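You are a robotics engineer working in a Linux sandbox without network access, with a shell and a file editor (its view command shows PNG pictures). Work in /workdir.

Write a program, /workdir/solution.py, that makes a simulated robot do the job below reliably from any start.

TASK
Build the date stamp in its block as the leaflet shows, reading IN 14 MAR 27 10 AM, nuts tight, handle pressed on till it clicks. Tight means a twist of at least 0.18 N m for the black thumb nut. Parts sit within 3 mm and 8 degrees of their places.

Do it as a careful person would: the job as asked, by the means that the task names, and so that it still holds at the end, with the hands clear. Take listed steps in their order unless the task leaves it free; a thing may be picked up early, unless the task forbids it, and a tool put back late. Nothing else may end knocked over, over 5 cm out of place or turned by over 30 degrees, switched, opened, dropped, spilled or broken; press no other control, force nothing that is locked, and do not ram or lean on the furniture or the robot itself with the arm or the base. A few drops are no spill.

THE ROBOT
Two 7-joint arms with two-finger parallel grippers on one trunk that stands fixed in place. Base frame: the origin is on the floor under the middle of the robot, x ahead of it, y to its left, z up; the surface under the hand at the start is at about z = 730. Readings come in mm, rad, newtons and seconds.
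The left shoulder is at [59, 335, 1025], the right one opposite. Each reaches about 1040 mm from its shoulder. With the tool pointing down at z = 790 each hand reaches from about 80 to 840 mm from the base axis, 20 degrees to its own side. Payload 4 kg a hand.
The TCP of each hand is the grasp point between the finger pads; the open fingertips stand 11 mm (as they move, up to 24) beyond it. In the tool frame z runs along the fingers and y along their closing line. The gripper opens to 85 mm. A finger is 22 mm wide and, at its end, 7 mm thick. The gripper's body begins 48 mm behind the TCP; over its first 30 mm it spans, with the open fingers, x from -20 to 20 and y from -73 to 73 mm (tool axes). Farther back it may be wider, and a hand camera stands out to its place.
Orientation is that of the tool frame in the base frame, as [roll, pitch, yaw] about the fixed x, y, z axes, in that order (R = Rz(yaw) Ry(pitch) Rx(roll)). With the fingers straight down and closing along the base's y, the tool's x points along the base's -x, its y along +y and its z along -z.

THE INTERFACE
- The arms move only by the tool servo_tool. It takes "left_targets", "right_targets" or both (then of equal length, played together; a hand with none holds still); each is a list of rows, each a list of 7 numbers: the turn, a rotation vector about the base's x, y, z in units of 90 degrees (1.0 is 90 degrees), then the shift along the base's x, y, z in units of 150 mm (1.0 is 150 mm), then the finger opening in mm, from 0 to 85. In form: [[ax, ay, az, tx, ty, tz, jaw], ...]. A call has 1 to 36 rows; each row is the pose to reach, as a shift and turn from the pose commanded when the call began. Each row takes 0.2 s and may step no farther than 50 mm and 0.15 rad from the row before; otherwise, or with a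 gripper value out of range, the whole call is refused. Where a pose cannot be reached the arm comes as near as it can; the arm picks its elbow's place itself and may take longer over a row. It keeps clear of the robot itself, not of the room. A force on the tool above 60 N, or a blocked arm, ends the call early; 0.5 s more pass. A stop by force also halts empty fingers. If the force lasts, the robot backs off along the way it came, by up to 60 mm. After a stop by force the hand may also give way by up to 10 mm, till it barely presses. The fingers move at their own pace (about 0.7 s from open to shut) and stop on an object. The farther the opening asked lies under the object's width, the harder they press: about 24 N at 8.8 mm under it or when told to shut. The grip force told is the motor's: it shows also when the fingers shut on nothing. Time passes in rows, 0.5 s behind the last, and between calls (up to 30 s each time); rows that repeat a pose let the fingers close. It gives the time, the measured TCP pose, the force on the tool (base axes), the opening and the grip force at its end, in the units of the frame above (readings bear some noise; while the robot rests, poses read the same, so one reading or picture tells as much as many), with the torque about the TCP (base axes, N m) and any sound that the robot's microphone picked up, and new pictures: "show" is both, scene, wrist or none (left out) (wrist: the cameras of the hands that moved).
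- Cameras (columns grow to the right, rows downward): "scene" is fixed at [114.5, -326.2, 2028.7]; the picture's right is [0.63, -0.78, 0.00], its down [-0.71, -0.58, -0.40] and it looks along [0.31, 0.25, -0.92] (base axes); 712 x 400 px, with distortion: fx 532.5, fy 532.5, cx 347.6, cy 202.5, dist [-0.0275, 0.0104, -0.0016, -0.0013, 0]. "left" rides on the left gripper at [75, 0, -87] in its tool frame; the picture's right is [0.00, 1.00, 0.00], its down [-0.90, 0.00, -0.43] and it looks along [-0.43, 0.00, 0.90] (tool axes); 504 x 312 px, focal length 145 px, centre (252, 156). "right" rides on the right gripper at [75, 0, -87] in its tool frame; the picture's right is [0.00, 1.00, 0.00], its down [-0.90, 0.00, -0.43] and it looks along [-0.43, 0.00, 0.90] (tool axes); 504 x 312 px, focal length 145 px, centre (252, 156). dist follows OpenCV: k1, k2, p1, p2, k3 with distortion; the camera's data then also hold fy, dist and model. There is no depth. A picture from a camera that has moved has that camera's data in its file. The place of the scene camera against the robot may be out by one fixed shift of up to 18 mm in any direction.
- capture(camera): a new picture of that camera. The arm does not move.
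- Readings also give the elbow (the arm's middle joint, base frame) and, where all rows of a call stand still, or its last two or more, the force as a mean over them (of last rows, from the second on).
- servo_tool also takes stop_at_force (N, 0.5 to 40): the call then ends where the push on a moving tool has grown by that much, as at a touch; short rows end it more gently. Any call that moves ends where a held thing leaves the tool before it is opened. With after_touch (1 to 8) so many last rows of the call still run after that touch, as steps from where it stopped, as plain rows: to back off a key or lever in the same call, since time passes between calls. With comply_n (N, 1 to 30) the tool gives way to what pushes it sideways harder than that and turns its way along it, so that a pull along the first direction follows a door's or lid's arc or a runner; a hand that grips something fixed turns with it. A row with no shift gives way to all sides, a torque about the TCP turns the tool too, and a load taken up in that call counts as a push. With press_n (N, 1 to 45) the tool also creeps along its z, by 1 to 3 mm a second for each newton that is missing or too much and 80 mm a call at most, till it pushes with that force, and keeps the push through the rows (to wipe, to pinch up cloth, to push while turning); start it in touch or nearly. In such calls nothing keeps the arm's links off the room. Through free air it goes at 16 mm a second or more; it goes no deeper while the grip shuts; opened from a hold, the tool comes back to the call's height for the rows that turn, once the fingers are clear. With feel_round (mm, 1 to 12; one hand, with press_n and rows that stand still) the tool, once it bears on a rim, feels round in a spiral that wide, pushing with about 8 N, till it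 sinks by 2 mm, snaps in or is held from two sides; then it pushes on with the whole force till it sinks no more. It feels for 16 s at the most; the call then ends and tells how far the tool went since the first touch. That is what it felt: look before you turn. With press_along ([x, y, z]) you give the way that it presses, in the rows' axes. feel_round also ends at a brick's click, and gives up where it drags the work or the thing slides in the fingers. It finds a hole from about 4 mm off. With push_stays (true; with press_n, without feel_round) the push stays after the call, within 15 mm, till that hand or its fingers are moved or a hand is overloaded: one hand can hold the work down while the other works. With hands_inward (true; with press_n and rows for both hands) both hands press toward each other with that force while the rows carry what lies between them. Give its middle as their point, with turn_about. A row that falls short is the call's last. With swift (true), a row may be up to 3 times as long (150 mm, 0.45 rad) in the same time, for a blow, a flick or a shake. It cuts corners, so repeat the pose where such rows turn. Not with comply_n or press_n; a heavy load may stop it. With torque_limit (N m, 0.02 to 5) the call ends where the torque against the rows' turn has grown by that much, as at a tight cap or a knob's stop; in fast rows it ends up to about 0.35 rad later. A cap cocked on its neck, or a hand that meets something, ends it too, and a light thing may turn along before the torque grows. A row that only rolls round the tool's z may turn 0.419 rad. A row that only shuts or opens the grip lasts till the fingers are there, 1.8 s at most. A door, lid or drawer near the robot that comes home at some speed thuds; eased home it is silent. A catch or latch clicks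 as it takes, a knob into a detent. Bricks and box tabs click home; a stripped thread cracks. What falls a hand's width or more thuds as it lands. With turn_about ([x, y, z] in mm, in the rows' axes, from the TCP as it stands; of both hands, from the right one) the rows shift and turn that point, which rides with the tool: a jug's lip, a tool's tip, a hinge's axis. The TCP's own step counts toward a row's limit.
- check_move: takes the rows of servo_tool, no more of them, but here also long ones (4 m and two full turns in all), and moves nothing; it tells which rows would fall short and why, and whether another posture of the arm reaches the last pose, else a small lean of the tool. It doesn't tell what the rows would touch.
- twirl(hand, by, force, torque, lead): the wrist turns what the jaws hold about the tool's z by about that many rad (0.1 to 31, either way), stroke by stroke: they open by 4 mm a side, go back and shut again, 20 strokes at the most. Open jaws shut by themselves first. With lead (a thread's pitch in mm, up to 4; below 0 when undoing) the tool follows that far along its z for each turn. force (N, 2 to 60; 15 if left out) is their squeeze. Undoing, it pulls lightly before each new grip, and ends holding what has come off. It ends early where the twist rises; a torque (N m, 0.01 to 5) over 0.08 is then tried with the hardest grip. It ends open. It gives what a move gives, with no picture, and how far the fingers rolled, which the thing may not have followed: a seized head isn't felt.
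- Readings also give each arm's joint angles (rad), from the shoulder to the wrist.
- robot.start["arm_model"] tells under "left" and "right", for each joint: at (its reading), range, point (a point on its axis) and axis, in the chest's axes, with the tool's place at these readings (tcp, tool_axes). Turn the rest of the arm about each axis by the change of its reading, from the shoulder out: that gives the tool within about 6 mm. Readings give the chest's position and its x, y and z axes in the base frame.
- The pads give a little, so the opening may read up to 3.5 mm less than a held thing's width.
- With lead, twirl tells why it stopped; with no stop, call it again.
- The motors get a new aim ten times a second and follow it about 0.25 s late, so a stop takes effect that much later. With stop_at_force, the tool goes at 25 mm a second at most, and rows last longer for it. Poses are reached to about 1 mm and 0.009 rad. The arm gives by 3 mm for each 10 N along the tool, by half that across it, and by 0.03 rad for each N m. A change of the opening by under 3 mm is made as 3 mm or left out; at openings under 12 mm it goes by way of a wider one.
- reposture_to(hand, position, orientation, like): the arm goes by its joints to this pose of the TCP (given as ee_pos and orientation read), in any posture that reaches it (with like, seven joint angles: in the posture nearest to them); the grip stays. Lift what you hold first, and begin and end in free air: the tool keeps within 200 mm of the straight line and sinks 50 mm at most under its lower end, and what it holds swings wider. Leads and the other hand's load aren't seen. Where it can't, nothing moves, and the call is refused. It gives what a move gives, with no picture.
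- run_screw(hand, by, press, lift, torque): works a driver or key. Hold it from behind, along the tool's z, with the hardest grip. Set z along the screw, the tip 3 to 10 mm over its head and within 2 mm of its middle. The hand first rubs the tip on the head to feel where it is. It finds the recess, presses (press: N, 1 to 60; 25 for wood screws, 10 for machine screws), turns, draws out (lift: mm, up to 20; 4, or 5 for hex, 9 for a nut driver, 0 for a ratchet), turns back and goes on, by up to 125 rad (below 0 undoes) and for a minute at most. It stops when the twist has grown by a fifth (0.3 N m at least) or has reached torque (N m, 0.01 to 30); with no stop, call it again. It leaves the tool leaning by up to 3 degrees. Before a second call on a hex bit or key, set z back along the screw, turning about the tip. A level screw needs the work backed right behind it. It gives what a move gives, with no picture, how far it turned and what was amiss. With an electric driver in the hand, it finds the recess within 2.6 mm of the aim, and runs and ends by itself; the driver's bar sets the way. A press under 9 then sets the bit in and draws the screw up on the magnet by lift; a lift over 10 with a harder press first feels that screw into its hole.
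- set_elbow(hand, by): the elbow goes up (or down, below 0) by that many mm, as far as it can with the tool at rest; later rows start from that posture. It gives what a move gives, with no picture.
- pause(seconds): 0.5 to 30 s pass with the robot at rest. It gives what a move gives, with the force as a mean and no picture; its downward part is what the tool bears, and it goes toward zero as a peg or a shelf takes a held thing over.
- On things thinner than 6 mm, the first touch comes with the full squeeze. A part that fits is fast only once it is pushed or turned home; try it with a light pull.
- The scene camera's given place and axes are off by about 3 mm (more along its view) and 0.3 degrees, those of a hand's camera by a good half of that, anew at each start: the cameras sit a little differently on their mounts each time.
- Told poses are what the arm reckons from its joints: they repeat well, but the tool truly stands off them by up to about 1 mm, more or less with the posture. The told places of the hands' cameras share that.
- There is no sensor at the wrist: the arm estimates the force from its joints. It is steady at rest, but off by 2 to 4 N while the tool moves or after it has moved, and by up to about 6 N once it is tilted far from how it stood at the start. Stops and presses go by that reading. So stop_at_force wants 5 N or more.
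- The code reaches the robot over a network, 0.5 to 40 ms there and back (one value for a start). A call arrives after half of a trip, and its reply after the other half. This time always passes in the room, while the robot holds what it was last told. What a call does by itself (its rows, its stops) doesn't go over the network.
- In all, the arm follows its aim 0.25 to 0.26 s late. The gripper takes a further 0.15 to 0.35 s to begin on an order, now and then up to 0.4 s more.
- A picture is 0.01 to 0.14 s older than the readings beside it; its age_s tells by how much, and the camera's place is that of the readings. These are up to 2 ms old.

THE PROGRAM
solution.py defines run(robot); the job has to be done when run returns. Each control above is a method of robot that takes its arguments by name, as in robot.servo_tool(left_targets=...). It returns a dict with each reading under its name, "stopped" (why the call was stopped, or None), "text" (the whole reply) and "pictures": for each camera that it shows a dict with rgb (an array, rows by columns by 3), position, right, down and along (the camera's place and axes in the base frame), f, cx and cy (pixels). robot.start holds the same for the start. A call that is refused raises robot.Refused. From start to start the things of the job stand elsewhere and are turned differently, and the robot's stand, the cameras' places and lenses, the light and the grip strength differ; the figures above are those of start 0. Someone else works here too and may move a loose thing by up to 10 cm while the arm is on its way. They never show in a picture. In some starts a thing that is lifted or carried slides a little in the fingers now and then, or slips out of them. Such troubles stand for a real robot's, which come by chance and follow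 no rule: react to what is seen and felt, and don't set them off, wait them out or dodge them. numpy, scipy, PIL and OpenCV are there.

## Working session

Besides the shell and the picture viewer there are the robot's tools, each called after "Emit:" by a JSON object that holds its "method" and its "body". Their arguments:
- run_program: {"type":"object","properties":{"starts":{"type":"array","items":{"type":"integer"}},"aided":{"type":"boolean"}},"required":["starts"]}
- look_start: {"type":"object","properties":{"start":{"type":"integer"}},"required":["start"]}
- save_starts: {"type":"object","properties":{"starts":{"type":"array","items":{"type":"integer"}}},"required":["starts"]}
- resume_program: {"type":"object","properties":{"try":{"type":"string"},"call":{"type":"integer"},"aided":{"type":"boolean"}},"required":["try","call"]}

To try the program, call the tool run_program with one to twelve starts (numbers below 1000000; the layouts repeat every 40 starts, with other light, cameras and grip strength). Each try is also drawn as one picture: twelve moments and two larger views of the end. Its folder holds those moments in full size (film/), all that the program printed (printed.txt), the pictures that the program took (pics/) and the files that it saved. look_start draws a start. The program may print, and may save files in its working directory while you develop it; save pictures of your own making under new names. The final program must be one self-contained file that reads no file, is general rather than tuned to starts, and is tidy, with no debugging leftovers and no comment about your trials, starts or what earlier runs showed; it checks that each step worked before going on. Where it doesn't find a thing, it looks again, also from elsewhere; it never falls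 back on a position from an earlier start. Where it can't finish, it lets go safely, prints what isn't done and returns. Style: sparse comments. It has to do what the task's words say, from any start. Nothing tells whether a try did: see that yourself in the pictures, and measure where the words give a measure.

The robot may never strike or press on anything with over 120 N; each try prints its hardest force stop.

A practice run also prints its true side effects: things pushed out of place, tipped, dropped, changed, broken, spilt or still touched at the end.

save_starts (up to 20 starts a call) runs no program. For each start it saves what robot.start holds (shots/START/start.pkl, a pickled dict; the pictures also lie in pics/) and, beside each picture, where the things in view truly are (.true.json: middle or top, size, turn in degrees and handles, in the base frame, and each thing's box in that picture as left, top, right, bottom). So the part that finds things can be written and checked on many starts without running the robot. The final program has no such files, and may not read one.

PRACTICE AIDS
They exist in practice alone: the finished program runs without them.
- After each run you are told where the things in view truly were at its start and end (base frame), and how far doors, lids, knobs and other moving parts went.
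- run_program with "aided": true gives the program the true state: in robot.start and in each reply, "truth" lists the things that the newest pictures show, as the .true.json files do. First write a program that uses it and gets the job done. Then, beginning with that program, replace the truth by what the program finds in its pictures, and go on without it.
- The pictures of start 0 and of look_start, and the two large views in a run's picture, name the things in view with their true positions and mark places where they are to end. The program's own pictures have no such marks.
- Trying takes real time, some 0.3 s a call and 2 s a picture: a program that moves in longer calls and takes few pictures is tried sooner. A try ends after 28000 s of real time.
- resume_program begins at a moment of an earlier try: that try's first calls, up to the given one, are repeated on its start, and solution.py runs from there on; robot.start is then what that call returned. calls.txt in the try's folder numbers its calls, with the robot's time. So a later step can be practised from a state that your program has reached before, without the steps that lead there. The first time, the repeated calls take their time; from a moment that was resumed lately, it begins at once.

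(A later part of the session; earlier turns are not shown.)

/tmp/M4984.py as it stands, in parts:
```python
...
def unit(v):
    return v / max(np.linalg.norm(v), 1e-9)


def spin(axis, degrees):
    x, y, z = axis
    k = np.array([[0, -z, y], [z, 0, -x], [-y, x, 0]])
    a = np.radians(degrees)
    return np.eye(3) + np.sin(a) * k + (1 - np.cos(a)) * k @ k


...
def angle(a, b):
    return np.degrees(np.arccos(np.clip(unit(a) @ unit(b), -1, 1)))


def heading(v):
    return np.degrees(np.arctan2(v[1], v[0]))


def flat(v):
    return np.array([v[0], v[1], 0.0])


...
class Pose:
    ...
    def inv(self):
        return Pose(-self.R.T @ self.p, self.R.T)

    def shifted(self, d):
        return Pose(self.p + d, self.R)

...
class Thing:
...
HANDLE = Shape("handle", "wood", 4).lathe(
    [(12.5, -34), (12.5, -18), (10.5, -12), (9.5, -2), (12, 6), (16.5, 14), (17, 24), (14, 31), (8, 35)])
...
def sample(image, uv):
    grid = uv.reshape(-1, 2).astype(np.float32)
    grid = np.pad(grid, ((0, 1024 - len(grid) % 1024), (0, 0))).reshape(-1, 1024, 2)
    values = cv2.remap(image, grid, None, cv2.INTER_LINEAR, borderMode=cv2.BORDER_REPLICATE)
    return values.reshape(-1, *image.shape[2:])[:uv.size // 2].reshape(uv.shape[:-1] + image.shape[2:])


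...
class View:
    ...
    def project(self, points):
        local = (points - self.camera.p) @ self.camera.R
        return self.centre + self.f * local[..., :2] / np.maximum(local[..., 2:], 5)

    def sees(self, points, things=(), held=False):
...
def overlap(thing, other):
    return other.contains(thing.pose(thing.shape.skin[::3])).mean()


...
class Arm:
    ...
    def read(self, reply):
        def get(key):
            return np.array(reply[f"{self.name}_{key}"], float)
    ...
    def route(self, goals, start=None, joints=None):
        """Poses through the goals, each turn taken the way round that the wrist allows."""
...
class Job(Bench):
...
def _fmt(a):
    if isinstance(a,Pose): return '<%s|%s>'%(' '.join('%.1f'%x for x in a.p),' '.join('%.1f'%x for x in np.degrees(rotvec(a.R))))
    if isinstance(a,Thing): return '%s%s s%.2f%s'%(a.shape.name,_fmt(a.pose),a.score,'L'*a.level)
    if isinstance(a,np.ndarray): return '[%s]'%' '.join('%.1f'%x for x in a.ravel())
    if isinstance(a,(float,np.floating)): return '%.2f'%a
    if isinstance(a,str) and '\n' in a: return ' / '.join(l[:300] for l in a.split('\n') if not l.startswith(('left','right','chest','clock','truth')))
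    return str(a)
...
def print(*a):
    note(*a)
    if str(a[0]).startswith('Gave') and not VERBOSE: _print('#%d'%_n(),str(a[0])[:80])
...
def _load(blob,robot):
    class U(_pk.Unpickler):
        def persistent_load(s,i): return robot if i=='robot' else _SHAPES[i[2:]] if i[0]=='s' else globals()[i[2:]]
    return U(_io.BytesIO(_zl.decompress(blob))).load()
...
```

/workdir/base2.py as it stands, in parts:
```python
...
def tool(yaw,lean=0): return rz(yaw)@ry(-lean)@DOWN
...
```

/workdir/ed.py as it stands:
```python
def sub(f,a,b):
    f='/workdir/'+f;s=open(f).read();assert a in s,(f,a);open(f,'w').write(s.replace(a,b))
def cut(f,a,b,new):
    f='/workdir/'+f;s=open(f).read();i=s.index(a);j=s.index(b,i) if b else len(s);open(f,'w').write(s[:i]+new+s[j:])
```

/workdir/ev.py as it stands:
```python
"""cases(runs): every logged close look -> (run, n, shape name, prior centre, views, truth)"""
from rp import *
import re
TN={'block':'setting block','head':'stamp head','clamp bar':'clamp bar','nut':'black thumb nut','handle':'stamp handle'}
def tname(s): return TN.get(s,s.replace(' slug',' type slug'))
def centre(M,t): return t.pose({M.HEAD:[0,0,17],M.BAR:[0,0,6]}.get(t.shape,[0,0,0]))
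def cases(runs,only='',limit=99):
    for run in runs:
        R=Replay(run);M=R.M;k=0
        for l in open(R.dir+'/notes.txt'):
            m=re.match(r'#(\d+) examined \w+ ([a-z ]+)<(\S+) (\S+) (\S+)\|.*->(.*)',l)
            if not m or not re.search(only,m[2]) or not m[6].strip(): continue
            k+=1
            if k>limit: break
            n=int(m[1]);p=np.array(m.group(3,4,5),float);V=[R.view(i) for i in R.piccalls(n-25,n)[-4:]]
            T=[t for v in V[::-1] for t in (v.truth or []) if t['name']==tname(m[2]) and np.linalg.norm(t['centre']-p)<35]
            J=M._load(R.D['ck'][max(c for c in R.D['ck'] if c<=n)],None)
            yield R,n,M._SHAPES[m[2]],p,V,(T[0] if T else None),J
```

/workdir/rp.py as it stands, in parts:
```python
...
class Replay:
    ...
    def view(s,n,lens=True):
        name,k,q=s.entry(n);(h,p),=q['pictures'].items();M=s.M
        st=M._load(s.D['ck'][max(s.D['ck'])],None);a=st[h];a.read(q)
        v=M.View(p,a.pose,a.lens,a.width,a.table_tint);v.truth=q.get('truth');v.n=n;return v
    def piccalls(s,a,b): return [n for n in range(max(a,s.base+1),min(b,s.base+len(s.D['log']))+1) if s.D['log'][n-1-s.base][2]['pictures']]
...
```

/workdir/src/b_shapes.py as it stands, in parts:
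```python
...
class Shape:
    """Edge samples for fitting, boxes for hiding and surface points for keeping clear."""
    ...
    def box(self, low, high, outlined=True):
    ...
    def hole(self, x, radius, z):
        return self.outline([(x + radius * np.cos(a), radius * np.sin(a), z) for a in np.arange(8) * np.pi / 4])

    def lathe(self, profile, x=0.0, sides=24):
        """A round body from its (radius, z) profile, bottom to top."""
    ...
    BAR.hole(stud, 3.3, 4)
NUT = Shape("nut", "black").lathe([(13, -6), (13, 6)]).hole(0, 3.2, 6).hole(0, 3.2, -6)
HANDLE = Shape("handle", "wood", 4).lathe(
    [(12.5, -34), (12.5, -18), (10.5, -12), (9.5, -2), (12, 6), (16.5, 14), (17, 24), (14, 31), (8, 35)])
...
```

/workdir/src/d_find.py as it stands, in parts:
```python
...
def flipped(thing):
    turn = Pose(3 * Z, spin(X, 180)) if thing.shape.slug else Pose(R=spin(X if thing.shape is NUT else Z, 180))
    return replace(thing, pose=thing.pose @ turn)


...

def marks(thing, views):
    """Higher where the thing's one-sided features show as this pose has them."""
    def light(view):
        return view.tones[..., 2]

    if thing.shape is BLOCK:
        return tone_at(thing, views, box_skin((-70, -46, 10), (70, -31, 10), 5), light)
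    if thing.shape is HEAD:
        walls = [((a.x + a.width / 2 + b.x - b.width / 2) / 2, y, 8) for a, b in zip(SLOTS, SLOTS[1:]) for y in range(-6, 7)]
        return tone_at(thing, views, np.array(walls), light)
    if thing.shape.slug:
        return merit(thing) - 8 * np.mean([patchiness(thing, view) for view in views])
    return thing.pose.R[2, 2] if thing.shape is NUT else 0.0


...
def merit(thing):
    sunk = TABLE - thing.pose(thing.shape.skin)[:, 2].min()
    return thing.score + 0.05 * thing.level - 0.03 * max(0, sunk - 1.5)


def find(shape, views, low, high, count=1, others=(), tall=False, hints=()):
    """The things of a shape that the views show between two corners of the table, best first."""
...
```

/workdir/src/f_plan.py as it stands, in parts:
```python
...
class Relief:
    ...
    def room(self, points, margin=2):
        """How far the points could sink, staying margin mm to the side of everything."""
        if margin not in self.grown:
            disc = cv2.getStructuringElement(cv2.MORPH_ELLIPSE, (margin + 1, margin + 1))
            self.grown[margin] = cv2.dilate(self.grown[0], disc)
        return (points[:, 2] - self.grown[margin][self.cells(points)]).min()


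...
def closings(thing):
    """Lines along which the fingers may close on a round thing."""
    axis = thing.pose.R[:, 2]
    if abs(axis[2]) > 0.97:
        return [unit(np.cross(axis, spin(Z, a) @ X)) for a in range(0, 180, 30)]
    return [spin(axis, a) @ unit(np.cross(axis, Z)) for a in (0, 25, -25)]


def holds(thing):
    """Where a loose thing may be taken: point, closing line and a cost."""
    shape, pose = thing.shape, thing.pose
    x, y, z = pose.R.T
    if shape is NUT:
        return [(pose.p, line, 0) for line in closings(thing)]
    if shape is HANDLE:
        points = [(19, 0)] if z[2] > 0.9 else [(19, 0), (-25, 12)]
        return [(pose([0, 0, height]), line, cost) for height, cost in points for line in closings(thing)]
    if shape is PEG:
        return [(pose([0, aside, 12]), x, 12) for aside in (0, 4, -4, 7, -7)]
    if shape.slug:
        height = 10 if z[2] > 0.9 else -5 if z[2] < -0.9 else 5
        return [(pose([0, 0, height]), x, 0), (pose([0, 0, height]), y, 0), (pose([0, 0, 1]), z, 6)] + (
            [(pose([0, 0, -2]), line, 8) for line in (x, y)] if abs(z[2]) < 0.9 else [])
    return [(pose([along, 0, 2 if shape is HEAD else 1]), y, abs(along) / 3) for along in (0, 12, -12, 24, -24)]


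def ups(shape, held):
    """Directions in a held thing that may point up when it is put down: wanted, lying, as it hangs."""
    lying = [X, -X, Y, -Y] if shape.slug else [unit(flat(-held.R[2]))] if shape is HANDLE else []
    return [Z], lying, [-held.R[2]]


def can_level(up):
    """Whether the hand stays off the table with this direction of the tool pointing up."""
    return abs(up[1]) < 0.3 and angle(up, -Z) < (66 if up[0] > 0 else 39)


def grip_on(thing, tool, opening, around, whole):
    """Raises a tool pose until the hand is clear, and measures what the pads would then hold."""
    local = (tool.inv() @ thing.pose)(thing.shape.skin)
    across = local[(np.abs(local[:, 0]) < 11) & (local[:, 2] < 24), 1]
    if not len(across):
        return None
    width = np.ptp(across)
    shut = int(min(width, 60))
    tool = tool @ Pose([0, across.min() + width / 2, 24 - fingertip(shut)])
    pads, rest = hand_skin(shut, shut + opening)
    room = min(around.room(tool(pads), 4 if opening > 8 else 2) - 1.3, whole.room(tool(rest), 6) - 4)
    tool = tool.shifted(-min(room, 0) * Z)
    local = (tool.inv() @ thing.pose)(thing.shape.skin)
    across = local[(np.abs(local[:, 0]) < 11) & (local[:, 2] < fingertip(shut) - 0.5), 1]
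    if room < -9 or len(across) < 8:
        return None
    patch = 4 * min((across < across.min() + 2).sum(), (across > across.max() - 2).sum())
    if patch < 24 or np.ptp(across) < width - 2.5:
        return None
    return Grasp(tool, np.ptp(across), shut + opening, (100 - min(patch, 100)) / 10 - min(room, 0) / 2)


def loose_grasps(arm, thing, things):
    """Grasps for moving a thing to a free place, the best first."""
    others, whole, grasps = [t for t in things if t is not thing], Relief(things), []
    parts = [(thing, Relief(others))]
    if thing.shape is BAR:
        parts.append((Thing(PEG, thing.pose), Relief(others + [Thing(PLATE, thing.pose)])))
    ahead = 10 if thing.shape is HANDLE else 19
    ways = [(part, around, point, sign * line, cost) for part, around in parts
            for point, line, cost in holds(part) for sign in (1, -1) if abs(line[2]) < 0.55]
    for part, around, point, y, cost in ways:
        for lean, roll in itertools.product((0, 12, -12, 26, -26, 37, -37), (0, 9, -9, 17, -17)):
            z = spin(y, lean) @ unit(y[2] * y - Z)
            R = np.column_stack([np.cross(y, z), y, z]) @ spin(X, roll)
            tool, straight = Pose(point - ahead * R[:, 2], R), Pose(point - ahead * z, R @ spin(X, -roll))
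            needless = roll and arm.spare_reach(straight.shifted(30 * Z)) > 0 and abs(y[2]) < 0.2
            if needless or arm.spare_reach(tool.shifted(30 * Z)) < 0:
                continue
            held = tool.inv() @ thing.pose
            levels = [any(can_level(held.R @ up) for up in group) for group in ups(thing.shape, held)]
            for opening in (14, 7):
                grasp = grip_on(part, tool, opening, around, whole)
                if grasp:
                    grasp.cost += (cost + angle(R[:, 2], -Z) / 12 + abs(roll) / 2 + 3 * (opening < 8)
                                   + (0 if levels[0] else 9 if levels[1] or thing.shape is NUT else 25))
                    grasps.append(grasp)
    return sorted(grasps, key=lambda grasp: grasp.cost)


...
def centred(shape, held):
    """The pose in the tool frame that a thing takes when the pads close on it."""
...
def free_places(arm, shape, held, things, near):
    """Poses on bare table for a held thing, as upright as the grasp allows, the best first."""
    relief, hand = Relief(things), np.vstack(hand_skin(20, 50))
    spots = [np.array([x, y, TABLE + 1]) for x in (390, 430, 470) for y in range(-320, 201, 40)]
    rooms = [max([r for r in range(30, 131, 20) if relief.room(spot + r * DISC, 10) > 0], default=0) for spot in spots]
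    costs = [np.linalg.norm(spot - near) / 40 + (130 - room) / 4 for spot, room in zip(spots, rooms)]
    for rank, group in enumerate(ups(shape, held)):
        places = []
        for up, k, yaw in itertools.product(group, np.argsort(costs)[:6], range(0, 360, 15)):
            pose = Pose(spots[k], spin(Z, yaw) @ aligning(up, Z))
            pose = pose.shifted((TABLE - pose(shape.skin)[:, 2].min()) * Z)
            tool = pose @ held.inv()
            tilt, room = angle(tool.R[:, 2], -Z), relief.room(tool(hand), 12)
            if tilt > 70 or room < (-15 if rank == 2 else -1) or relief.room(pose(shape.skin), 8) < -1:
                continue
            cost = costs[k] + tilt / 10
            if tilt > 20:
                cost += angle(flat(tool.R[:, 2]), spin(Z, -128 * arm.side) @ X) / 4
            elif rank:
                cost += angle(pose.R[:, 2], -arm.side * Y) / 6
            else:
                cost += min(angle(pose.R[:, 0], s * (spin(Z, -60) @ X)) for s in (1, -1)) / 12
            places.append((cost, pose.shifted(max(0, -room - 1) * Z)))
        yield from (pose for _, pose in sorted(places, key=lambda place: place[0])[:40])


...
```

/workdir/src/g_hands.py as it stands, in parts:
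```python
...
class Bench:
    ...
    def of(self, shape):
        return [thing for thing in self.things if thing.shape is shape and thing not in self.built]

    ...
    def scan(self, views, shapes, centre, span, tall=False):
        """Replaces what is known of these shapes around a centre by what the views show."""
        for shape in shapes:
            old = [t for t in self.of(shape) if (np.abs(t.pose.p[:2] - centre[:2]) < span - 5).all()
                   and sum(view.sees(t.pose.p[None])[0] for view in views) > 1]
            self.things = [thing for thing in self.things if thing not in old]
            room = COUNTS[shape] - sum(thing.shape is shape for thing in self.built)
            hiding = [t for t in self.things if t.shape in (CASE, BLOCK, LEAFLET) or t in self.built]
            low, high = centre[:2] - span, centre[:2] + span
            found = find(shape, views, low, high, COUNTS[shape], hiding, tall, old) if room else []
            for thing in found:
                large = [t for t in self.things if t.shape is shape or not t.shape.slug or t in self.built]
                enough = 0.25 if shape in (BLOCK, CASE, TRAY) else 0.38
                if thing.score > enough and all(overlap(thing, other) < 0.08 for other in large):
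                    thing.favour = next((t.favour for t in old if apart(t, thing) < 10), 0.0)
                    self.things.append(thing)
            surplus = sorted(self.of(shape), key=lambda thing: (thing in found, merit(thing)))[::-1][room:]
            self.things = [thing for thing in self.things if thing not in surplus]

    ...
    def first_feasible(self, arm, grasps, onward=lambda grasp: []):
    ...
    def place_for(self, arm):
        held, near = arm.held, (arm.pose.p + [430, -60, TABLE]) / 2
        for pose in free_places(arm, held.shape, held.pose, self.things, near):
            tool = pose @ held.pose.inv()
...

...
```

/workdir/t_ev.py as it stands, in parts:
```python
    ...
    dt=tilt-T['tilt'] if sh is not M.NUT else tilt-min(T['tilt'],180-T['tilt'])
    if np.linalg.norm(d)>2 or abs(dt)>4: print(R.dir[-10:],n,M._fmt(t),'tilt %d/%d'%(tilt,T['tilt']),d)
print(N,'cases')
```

View /workdir/v/a.png

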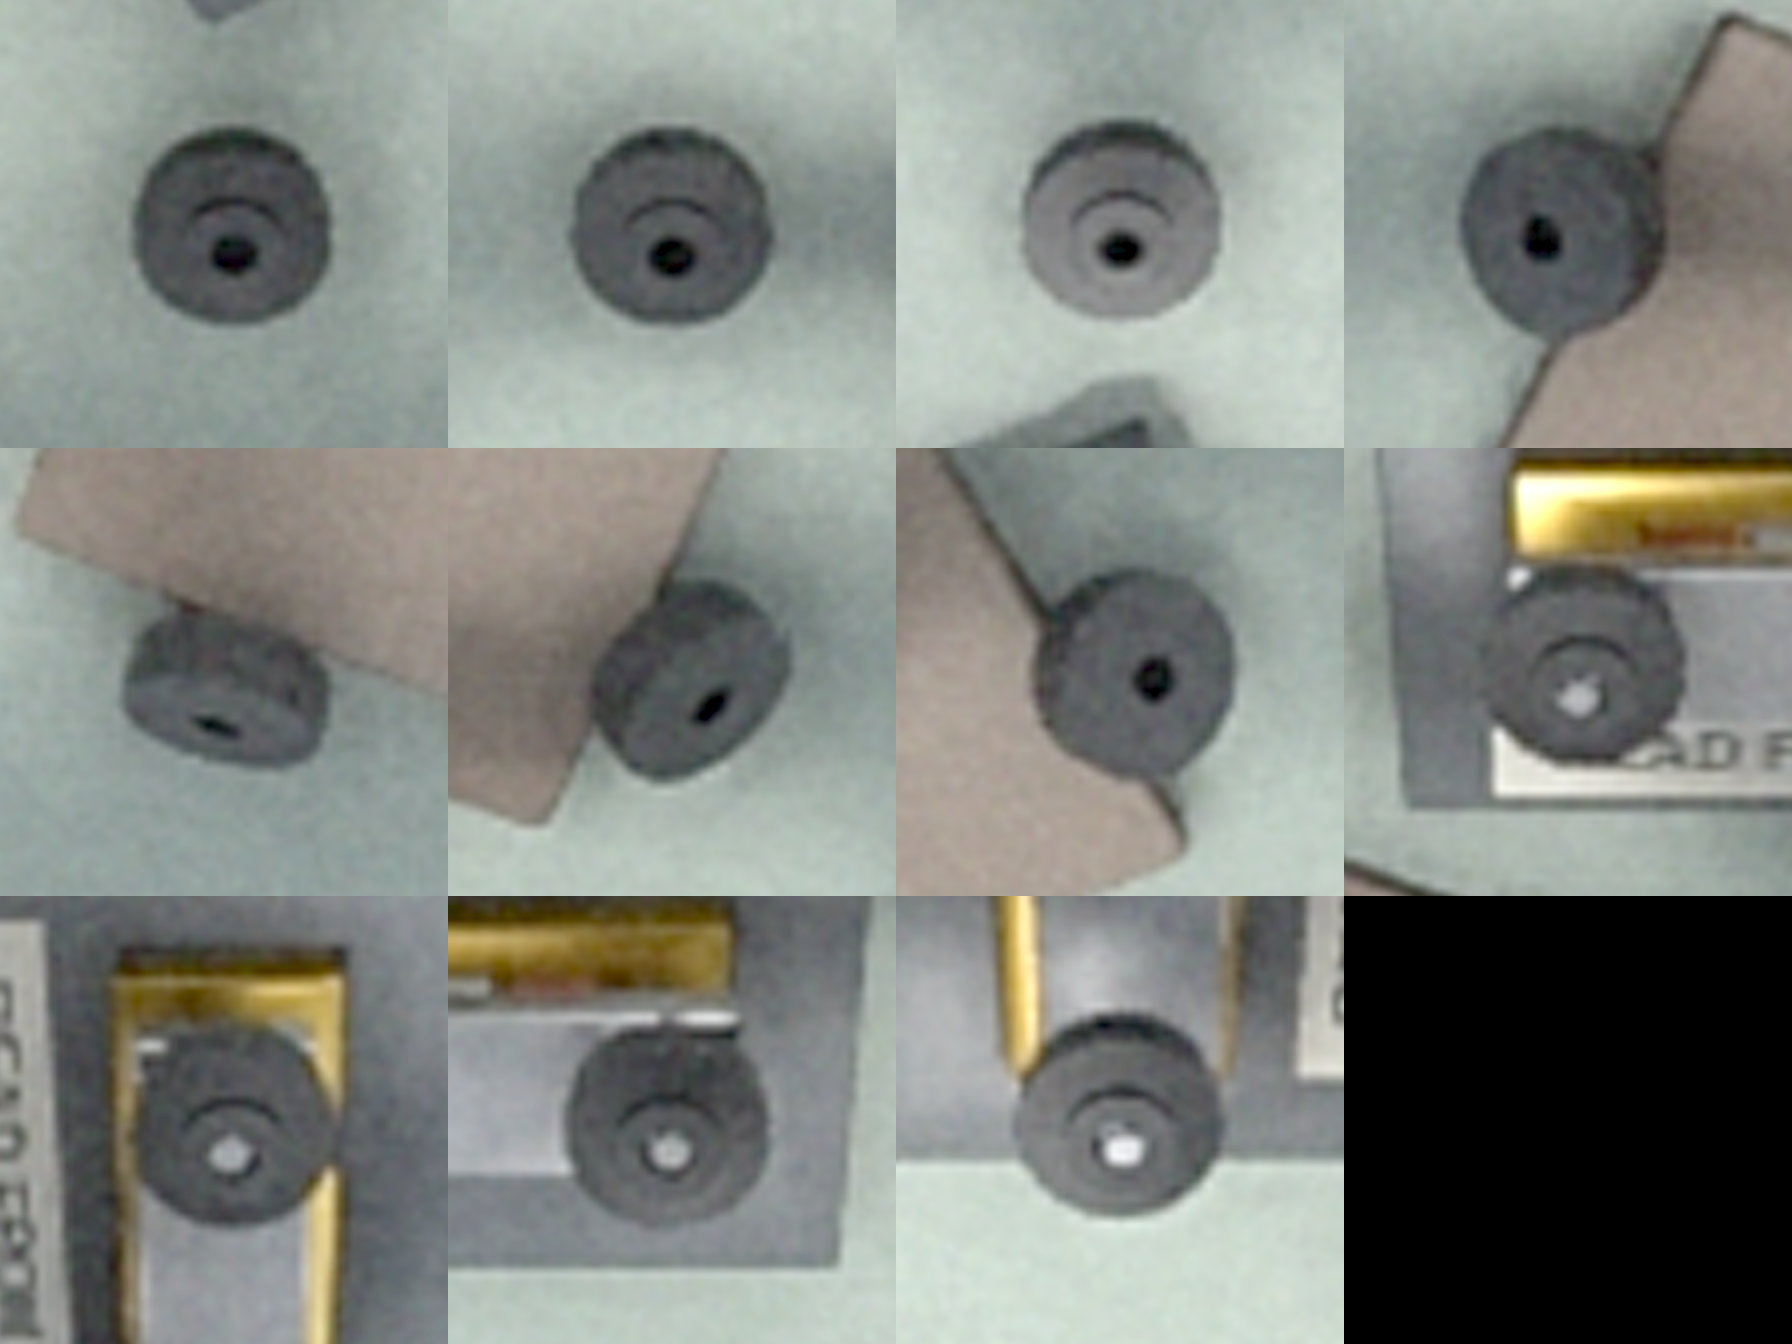

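```bash
cd /workdir; export OMP_NUM_THREADS=1; python - <<'E'
from ed import *
sub('src/b_shapes.py','''NUT = Shape("nut", "black").lathe([(13, -6), (13, 6)]).hole(0, 3.2, 6).hole(0, 3.2, -6)
''','''NUT = (Shape("nut", "black").lathe([(13, -3), (13, 6)]).box((-4.6, -4.6, -6), (4.6, 4.6, -3), False)
       .hole(0, 3.2, 6).hole(0, 3.2, -6))
''')
sub('src/d_find.py','''def marks(thing, views):''','''def hub_shows(nut, view):
    """Above zero where the wall of the hub under a nut shows as a dark arc; zero if it faces away."""
    eye = unit(nut.pose.inv()(view.camera.p))
    rays = np.array([spin(Z, heading(eye) + a) @ X for a in range(-50, 51, 10)])
    points = nut.pose(np.arange(4.5, 10.6, 0.5)[:, None, None] * rays - 4.5 * Z)
    if not 0.25 < -eye[2] < 0.98 or not view.sees(points[[0, -1]].reshape(-1, 3)).all():
        return 0.0
    light = sample(view.tones[..., 2], view.project(points)).mean(1)
    return min(0.1, max(min(light[:k].max(), light[k:].max()) - light[k] for k in range(1, 9)) - 0.05)


def marks(thing, views):''')
sub('src/d_find.py','''    return thing.pose.R[2, 2] if thing.shape is NUT else 0.0
''','''    if thing.shape is NUT:
        return sum(hub_shows(thing, view) for view in views) + 0.3 * merit(thing) + 0.02 * thing.pose.R[2, 2]
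    return 0.0
''')
E
cat > t_a.py <<'E'
from ev import *
def one(R,n,p,V,T,J):
    M=R.M
    F=M.find(M.NUT,V,p[:2]-45,p[:2]+45,1,[x for x in J['things'] if x.shape in(M.CASE,M.BLOCK)],p[2]>758)
    if not F: print(R.dir[-10:],n,'none');return
    t=min(F,key=lambda t:np.linalg.norm(t.pose.p-p));u=t if t.pose.R[2,2]<0 else M.flipped(t)
    print(R.dir[-10:],n,'s%.2f'%t.score,'L'*t.level,'tilt %d/%d'%(M.angle(t.pose.R[:,2],M.Z),T['tilt']),(t.pose.p-T['centre']).round(1),np.array([M.hub_shows(u,v) for v in V]),flush=True)
for R,n,sh,p,V,T,J in cases(sys.argv[1:],'nut',4):
    if T: one(R,n,p,V,T,J)
if '026_start24' in sys.argv:
    R=Replay('026_start24');J=R.M._load(R.D['ck'][536],None)
    for a,b in ((562,571),(575,606)):
        p=np.array([645,-180,744.]);one(R,b,p,[R.view(n) for n in R.piccalls(a,b)],dict(centre=p,tilt=180),J)
E
(python t_a.py 026_start24 026_start5 026_start17 026_start22 > /tmp/o1 & python t_a.py 024_start2 024_start13 024_start15 023_start26 026_start1 > /tmp/o2; wait); cat /tmp/o1 /tmp/o2
```

```text
26_start24 548 s0.62 L tilt 0/0 [-0.6 -0.3 -0.2] [-0.04 -0.04 -0.03 -0.03]
26_start24 616 s0.57  tilt 37/37 [-0.7 -0.4  0.2] [-0.03 -0.05 -0.05 -0.05]
026_start5 559 s0.64  tilt 20/20 [-0.8  0.2  0.3] [-0.04 -0.03 -0.02 -0.05]
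026_start5 582 s0.65 L tilt 0/0 [-0.4 -0.1  0.5] [-0.05 -0.05 -0.05 -0.04]
026_start5 624 s0.58  tilt 21/20 [-0.8  0.3  0.4] [ 0.   -0.03 -0.05 -0.05]
026_start5 649 s0.71 L tilt 0/0 [-0.4  0.2  0.4] [-0.05 -0.03 -0.05 -0.04]
26_start17 662 s0.74  tilt 38/38 [-0.5 -0.3  1.6] [-0.05  0.   -0.05 -0.05]
26_start17 683 s0.70 L tilt 0/0 [-0.5  0.2  1.4] [-0.03 -0.03 -0.04 -0.04]
26_start17 729 s0.62  tilt 40/41 [ 0.2 -0.   0.7] [-0.05 -0.04  0.   -0.05]
26_start17 750 s0.71 L tilt 0/0 [-0.6 -0.5  1.4] [-0.04 -0.03 -0.04 -0.04]
26_start22 575 s0.72  tilt 37/38 [0.2 0.  1.5] [-0.04 -0.04 -0.05 -0.05]
26_start22 596 s0.78 L tilt 0/0 [0.2 0.2 1.2] [-0.04 -0.04 -0.03 -0.04]
26_start22 643 s0.69  tilt 38/39 [0.2 0.2 0.8] [-0.04 -0.05  0.   -0.03]
26_start22 664 s0.76 L tilt 0/0 [0.2 0.5 1.1] [-0.02 -0.04 -0.03 -0.03]
26_start24 571 s0.74 L tilt 180/180 [-0.3 -1.1  0.4] [0.1  0.02 0.1  0.1 ]
26_start24 606 s0.73 L tilt 180/180 [ 0.2 -1.  -0.6] [ 0.02  0.    0.01  0.03  0.1   0.1   0.    0.    0.1   0.    0.    0.    0.    0.1  -0.03]
024_start2 559 s0.73 L tilt 0/0 [-0.4 -0.4  0.5] [-0.05 -0.05 -0.03 -0.04]
024_start2 609 s0.62  tilt 51/50 [-0.4 -0.7  0.8] [-0.05 -0.04 -0.05  0.  ]
024_start2 633 s0.70 L tilt 0/0 [ 0.2 -0.6  0.3] [-0.05 -0.03 -0.03 -0.04]
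24_start13 732 s0.61 L tilt 0/0 [-0.   1.1  0.8] [-0.05 -0.05 -0.04 -0.05]
24_start13 775 s0.68  tilt 51/50 [0.2 0.1 1.1] [-0.05  0.   -0.05 -0.05]
24_start13 796 s0.78 L tilt 0/0 [0.3 0.1 0.6] [-0.03 -0.04 -0.04 -0.05]
24_start15 658 s0.61  tilt 42/42 [-0.  -0.   1.1] [-0.05 -0.05 -0.05 -0.04]
24_start15 680 s0.79 L tilt 0/0 [-0.6  0.3  0.8] [-0.04 -0.04 -0.05 -0.05]
24_start15 724 s0.58  tilt 44/44 [-0.5  0.7  1. ] [ 0.   -0.05 -0.05 -0.05]
24_start15 745 s0.75 L tilt 0/0 [-0.2  0.2  0.9] [-0.05 -0.04 -0.04 -0.04]
23_start26 728 s0.78  tilt 39/39 [-0.6 -0.4 -0.1] [-0.05 -0.05 -0.05 -0.05]
23_start26 751 s0.73 L tilt 0/0 [-1.1 -0.4 -0. ] [-0.05 -0.05 -0.05 -0.05]
23_start26 802 s0.68  tilt 19/19 [-0.9  0.1 -0.5] [-0.05 -0.05 -0.05 -0.05]
23_start26 822 s0.73 L tilt 0/0 [-0.9  0.2 -0. ] [-0.05 -0.04 -0.05 -0.05]
026_start1 616 s0.74 L tilt 0/0 [-0.1  0.5  0.4] [-0.05 -0.04 -0.03 -0.04]
026_start1 660 s0.79 L tilt 0/0 [0.  0.5 0.5] [-0.03 -0.04 -0.05 -0.04]
```

```bash
cd /workdir; export OMP_NUM_THREADS=1; cat resume.py; python - <<'E'
from ed import *
cut('src/f_plan.py','def ups(shape, held):','def grip_on','''def ups(shape, held):
    """Directions in a held thing that may point up when it is put down: wanted, half-way there, as it hangs."""
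    side = unit(flat(-held.R[2]))
    half_way = [X, -X, Y, -Y] if shape.slug else {HANDLE: [side], NUT: [unit(side + 0.49 * Z)]}.get(shape, [])
    return [Z], half_way, [-held.R[2]]


def can_level(shape, up):
    """Whether the hand stays off the table with this direction of the tool pointing up."""
    return abs(up[1]) < 0.3 and angle(up, -Z) < (39 if up[0] < 0 else 74 if shape is NUT else 66)


''')
sub('src/f_plan.py','any(can_level(held.R @ up) for up in group)','any(can_level(thing.shape, held.R @ up) for up in group)')
sub('src/f_plan.py','9 if levels[1] or thing.shape is NUT else 25','9 if levels[1] else 25')
sub('src/f_plan.py','itertools.product((0, 12, -12, 26, -26, 37, -37), (0, 9, -9, 17, -17))','itertools.product(leans, (0, 9, -9, 17, -17))')
sub('src/f_plan.py','''    ahead = 10 if thing.shape is HANDLE else 19
''','''    ahead = 10 if thing.shape is HANDLE else 19
    leans = [0, 12, -12, 26, -26, 37, -37] + [44, -44] * (thing.shape is NUT)
''')
sub('src/f_plan.py','''        return [(pose.p, line, 0) for line in closings(thing)]''','''        return [(pose([0, 0, 1]), line, 0) for line in closings(thing)]''')
sub('src/f_plan.py','''            if tilt > 70 or room < (-15 if rank == 2 else -1) or relief.room(pose(shape.skin), 8) < -1:''','''            steepest, drop = (75, 10) if shape is NUT else (70, 1)
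            if tilt > steepest or room < -(15 if rank == 2 else drop) or relief.room(pose(shape.skin), 8) < -1:''')
sub('src/g_hands.py','''                if thing.score > enough and all(overlap(thing, other) < 0.08 for other in large):''','''                lifted = Thing(shape, thing.pose.shifted(2 * Z))
                if thing.score > enough and all(min(overlap(thing, t), overlap(lifted, t)) < 0.08 for t in large):''')
E
cat > t_a.py <<'E'
from rp import *
R=Replay('026_start24');M=R.M
globals().update({k:v for k,v in M.__dict__.items() if k[0]!='_' and k not in('print',)})
J=Job.__new__(Job);J.__dict__.update(M._load(R.D['ck'][536],None));a=J.right
for lo,hi,p in ((562,571,[645,-180,744.]),(640,647,[423,-20,736.])):
    V=[R.view(n) for n in R.piccalls(lo,hi)[-4:]];J.things=[t for t in J.things if t.shape is not NUT]
    J.scan(V,[NUT],np.array(p),45);t=J.of(NUT)[0];print(M._fmt(t))
    a.read(R.D['log'][hi-1][2]);a.aim=a.pose;a.held=None
    G=loose_grasps(a,t,J.things);g=J.first_feasible(a,G);print(len(G),G[0].cost,g.cost,angle(g.tool.R[:,2],-Z),M._fmt(g.tool.inv()@t.pose),g.tool.R[2,0])
    J.things.remove(t);a.held=replace(t,pose=centred(NUT,g.tool.inv()@t.pose));_,a.joints,_=a.route([g.tool]);a.aim=a.pose=g.tool
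    P=J.place_for(a);print(M._fmt(P),'nut tilt',angle(P.R[:,2],Z),'tool tilt',angle((P@a.held.pose.inv()).R[:,2],-Z),'low',P(NUT.skin)[:,2].min())
E
python t_a.py
```

```text
"""resume.py RUN CALL: builds solution.py that goes on from that checkpoint"""
import sys,pickle,base64,subprocess,glob
run='runs/'+sys.argv[1];D=pickle.load(open(run+'/log.pkl','rb'));n=max(k for k in D['ck'] if k<=int(sys.argv[2]))
subprocess.run(['./build.sh','dev.py']+sys.argv[3:])
st={k:D['start'][k] for k in('arm_model','chest position','chest axes')}
open('solution.py','a').write('\nRESUME=_pk.loads(_b64.b64decode(%r))\n'%base64.b64encode(pickle.dumps((n,D['ck'][n],st))))
print(run,'call',n)
nut<644.7 -181.1 744.4|179.9 5.5 -0.0> s0.74L
174 20.240669986943434 20.24066999312527 44.0 <4.3 -0.0 23.2|-35.7 33.6 -88.4> -0.6946583704589973
<390.0 -200.0 743.8|26.6 -79.5 -129.9> nut tilt 63.8951459909007 tool tilt 72.10485400245072 low 730.7840258635224
nut<422.5 -20.5 736.2|-180.0 -0.1 0.0> s0.61L
154 20.324493221671336 21.12449321958365 44.0 <4.4 0.0 23.3|56.7 15.2 140.4> -0.6946583704589973
<390.0 -200.0 746.2|-75.8 -0.1 105.3> nut tilt 63.89514599090069 tool tilt 72.10485387054057 low 733.2473367756625
```

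```bash
cd /workdir && ls && wc -l src/*.py dev.py resume.py && cat build.sh && cat dev.py && cat resume.py
```

```text
S.py
base0.py
base1.py
base2.py
build.sh
cl.py
collect.py
data.py
dev.py
dv.py
ed.py
ev.py
geo.py
js.py
n.sh
pics
resume.py
rp.py
runs
sheet.py
shots
show.py
solution.py
src
start0
stats.py
t1.py
t_a.py
t_b.py
t_cal.py
t_close.py
t_ev.py
t_ev2.py
t_find.py
t_ik.py
t_leaf.py
t_survey.py
t_text.py
t_text2.py
t_text3.py
tr.sh
truth.py
v
  101 src/a_math.py
  173 src/b_shapes.py
  159 src/c_view.py
  305 src/d_find.py
  228 src/e_arm.py
  178 src/f_plan.py
  313 src/g_hands.py
  253 src/h_job.py
   66 dev.py
    7 resume.py
 1783 total
#!/bin/sh
cd /workdir; cat src/*.py > S.py; cat S.py "$@" > solution.py


# ---- development harness
import pickle as _pk, traceback as _tb, time as _time, sys as _sys, io as _io, zlib as _zl, base64 as _b64
import faulthandler as _fh
_HANG=[_sys.__stderr__];_T=[_time.process_time()];MAXCALLS=10**6
_LOG=[];_NOTES=[];_CK={};_BASE=[0];RESUME=None
_SHAPES={s.name:s for s in [BLOCK,HEAD,BAR,NUT,HANDLE,CASE,TRAY,LEAFLET,*SLUGS.values()]}
def _fmt(a):
    if isinstance(a,Pose): return '<%s|%s>'%(' '.join('%.1f'%x for x in a.p),' '.join('%.1f'%x for x in np.degrees(rotvec(a.R))))
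    if isinstance(a,Thing): return '%s%s s%.2f%s'%(a.shape.name,_fmt(a.pose),a.score,'L'*a.level)
    if isinstance(a,np.ndarray): return '[%s]'%' '.join('%.1f'%x for x in a.ravel())
    if isinstance(a,(float,np.floating)): return '%.2f'%a
    if isinstance(a,str) and '\n' in a: return ' / '.join(l[:300] for l in a.split('\n') if not l.startswith(('left','right','chest','clock','truth')))
    return str(a)
def _n(): return _BASE[0]+len(_LOG)
def note(*a):
    _NOTES.append('#%d '%_n()+' '.join(map(_fmt,a)))
    if VERBOSE: _print(_NOTES[-1])
VERBOSE=False
_print=print
def print(*a):
    note(*a)
    if str(a[0]).startswith('Gave') and not VERBOSE: _print('#%d'%_n(),str(a[0])[:80])
def _key(rgb): return _zl.crc32(np.ascontiguousarray(rgb[:,:,:3]).tobytes())
class _Rec:
    def __init__(s,r): s._r=r;s.start=r.start;s.Refused=r.Refused
    def __getattr__(s,n):
        def f(**k):
            if _n()-max(_CK,default=0)>260: raise RuntimeError('step takes too long')
            _fh.cancel_dump_traceback_later();_t=_time.process_time()-_T[0]
            if _t>40: note('slow',_t)
            if _n()>=MAXCALLS: raise RuntimeError('enough')
            o=getattr(s._r,n)(**k);_T[0]=_time.process_time();_fh.dump_traceback_later(900,exit=True,file=_HANG[0]);q=dict(o);q['pictures']={c:{a:(_key(b) if a=='rgb' else b) for a,b in p.items()} for c,p in (o.get('pictures') or {}).items()}
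            _LOG.append((n,k,q));return o
        return f
def _dump(job):
    class P(_pk.Pickler):
        def persistent_id(s,o):
            if isinstance(o,Shape): return 's:'+o.name
            if isinstance(o,_Rec): return 'robot'
            if isinstance(o,type) and o in (Pose,Thing,Arm,Job,Grasp,Failed,Moved,Slipped): return 'c:'+o.__name__
    for a in (job.left,job.right): a.reply={k:v for k,v in a.reply.items() if k not in('pictures','truth')}
    b=_io.BytesIO();P(b).dump(job.__dict__);return _zl.compress(b.getvalue())
def _load(blob,robot):
    class U(_pk.Unpickler):
        def persistent_load(s,i): return robot if i=='robot' else _SHAPES[i[2:]] if i[0]=='s' else globals()[i[2:]]
    return U(_io.BytesIO(_zl.decompress(blob))).load()
_retry=Job.retry;_init=Job.__init__
def _retry2(self,step,*a):
    _CK[_n()]=_dump(self);note('CHECKPOINT');return _retry(self,step,*a)
def _init2(self,robot):
    global JOB
    JOB=self
    if RESUME:
        robot.start={**RESUME[2],**robot.start};_init(self,robot);self.__dict__.update(_load(RESUME[1],robot));_BASE[0]=RESUME[0]
    else: _init(self,robot)
Job.retry=_retry2;Job.__init__=_init2
_run=run
def run(robot):
    R=_Rec(robot);_HANG[0]=open('hang.txt','w')
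    try: _run(R)
    except Exception: note(_tb.format_exc().replace('\n',' // '));_print('#%d CRASH'%_n(),_tb.format_exc()[-150:])
    _print('last:',([n for n in _NOTES if ' Done' in n] or [''])[-1],'retries %d'%sum('Trying' in n for n in _NOTES))
    _fh.cancel_dump_traceback_later();st=dict(R.start);st['pictures']={}
    _pk.dump(dict(start=st,log=_LOG,ck=_CK,base=_BASE[0]),open('log.pkl','wb'));open('notes.txt','w').write('\n'.join(_NOTES)+'\n')
"""resume.py RUN CALL: builds solution.py that goes on from that checkpoint"""
import sys,pickle,base64,subprocess,glob
run='runs/'+sys.argv[1];D=pickle.load(open(run+'/log.pkl','rb'));n=max(k for k in D['ck'] if k<=int(sys.argv[2]))
subprocess.run(['./build.sh','dev.py']+sys.argv[3:])
st={k:D['start'][k] for k in('arm_model','chest position','chest axes')}
open('solution.py','a').write('\nRESUME=_pk.loads(_b64.b64decode(%r))\n'%base64.b64encode(pickle.dumps((n,D['ck'][n],st))))
print(run,'call',n)
```

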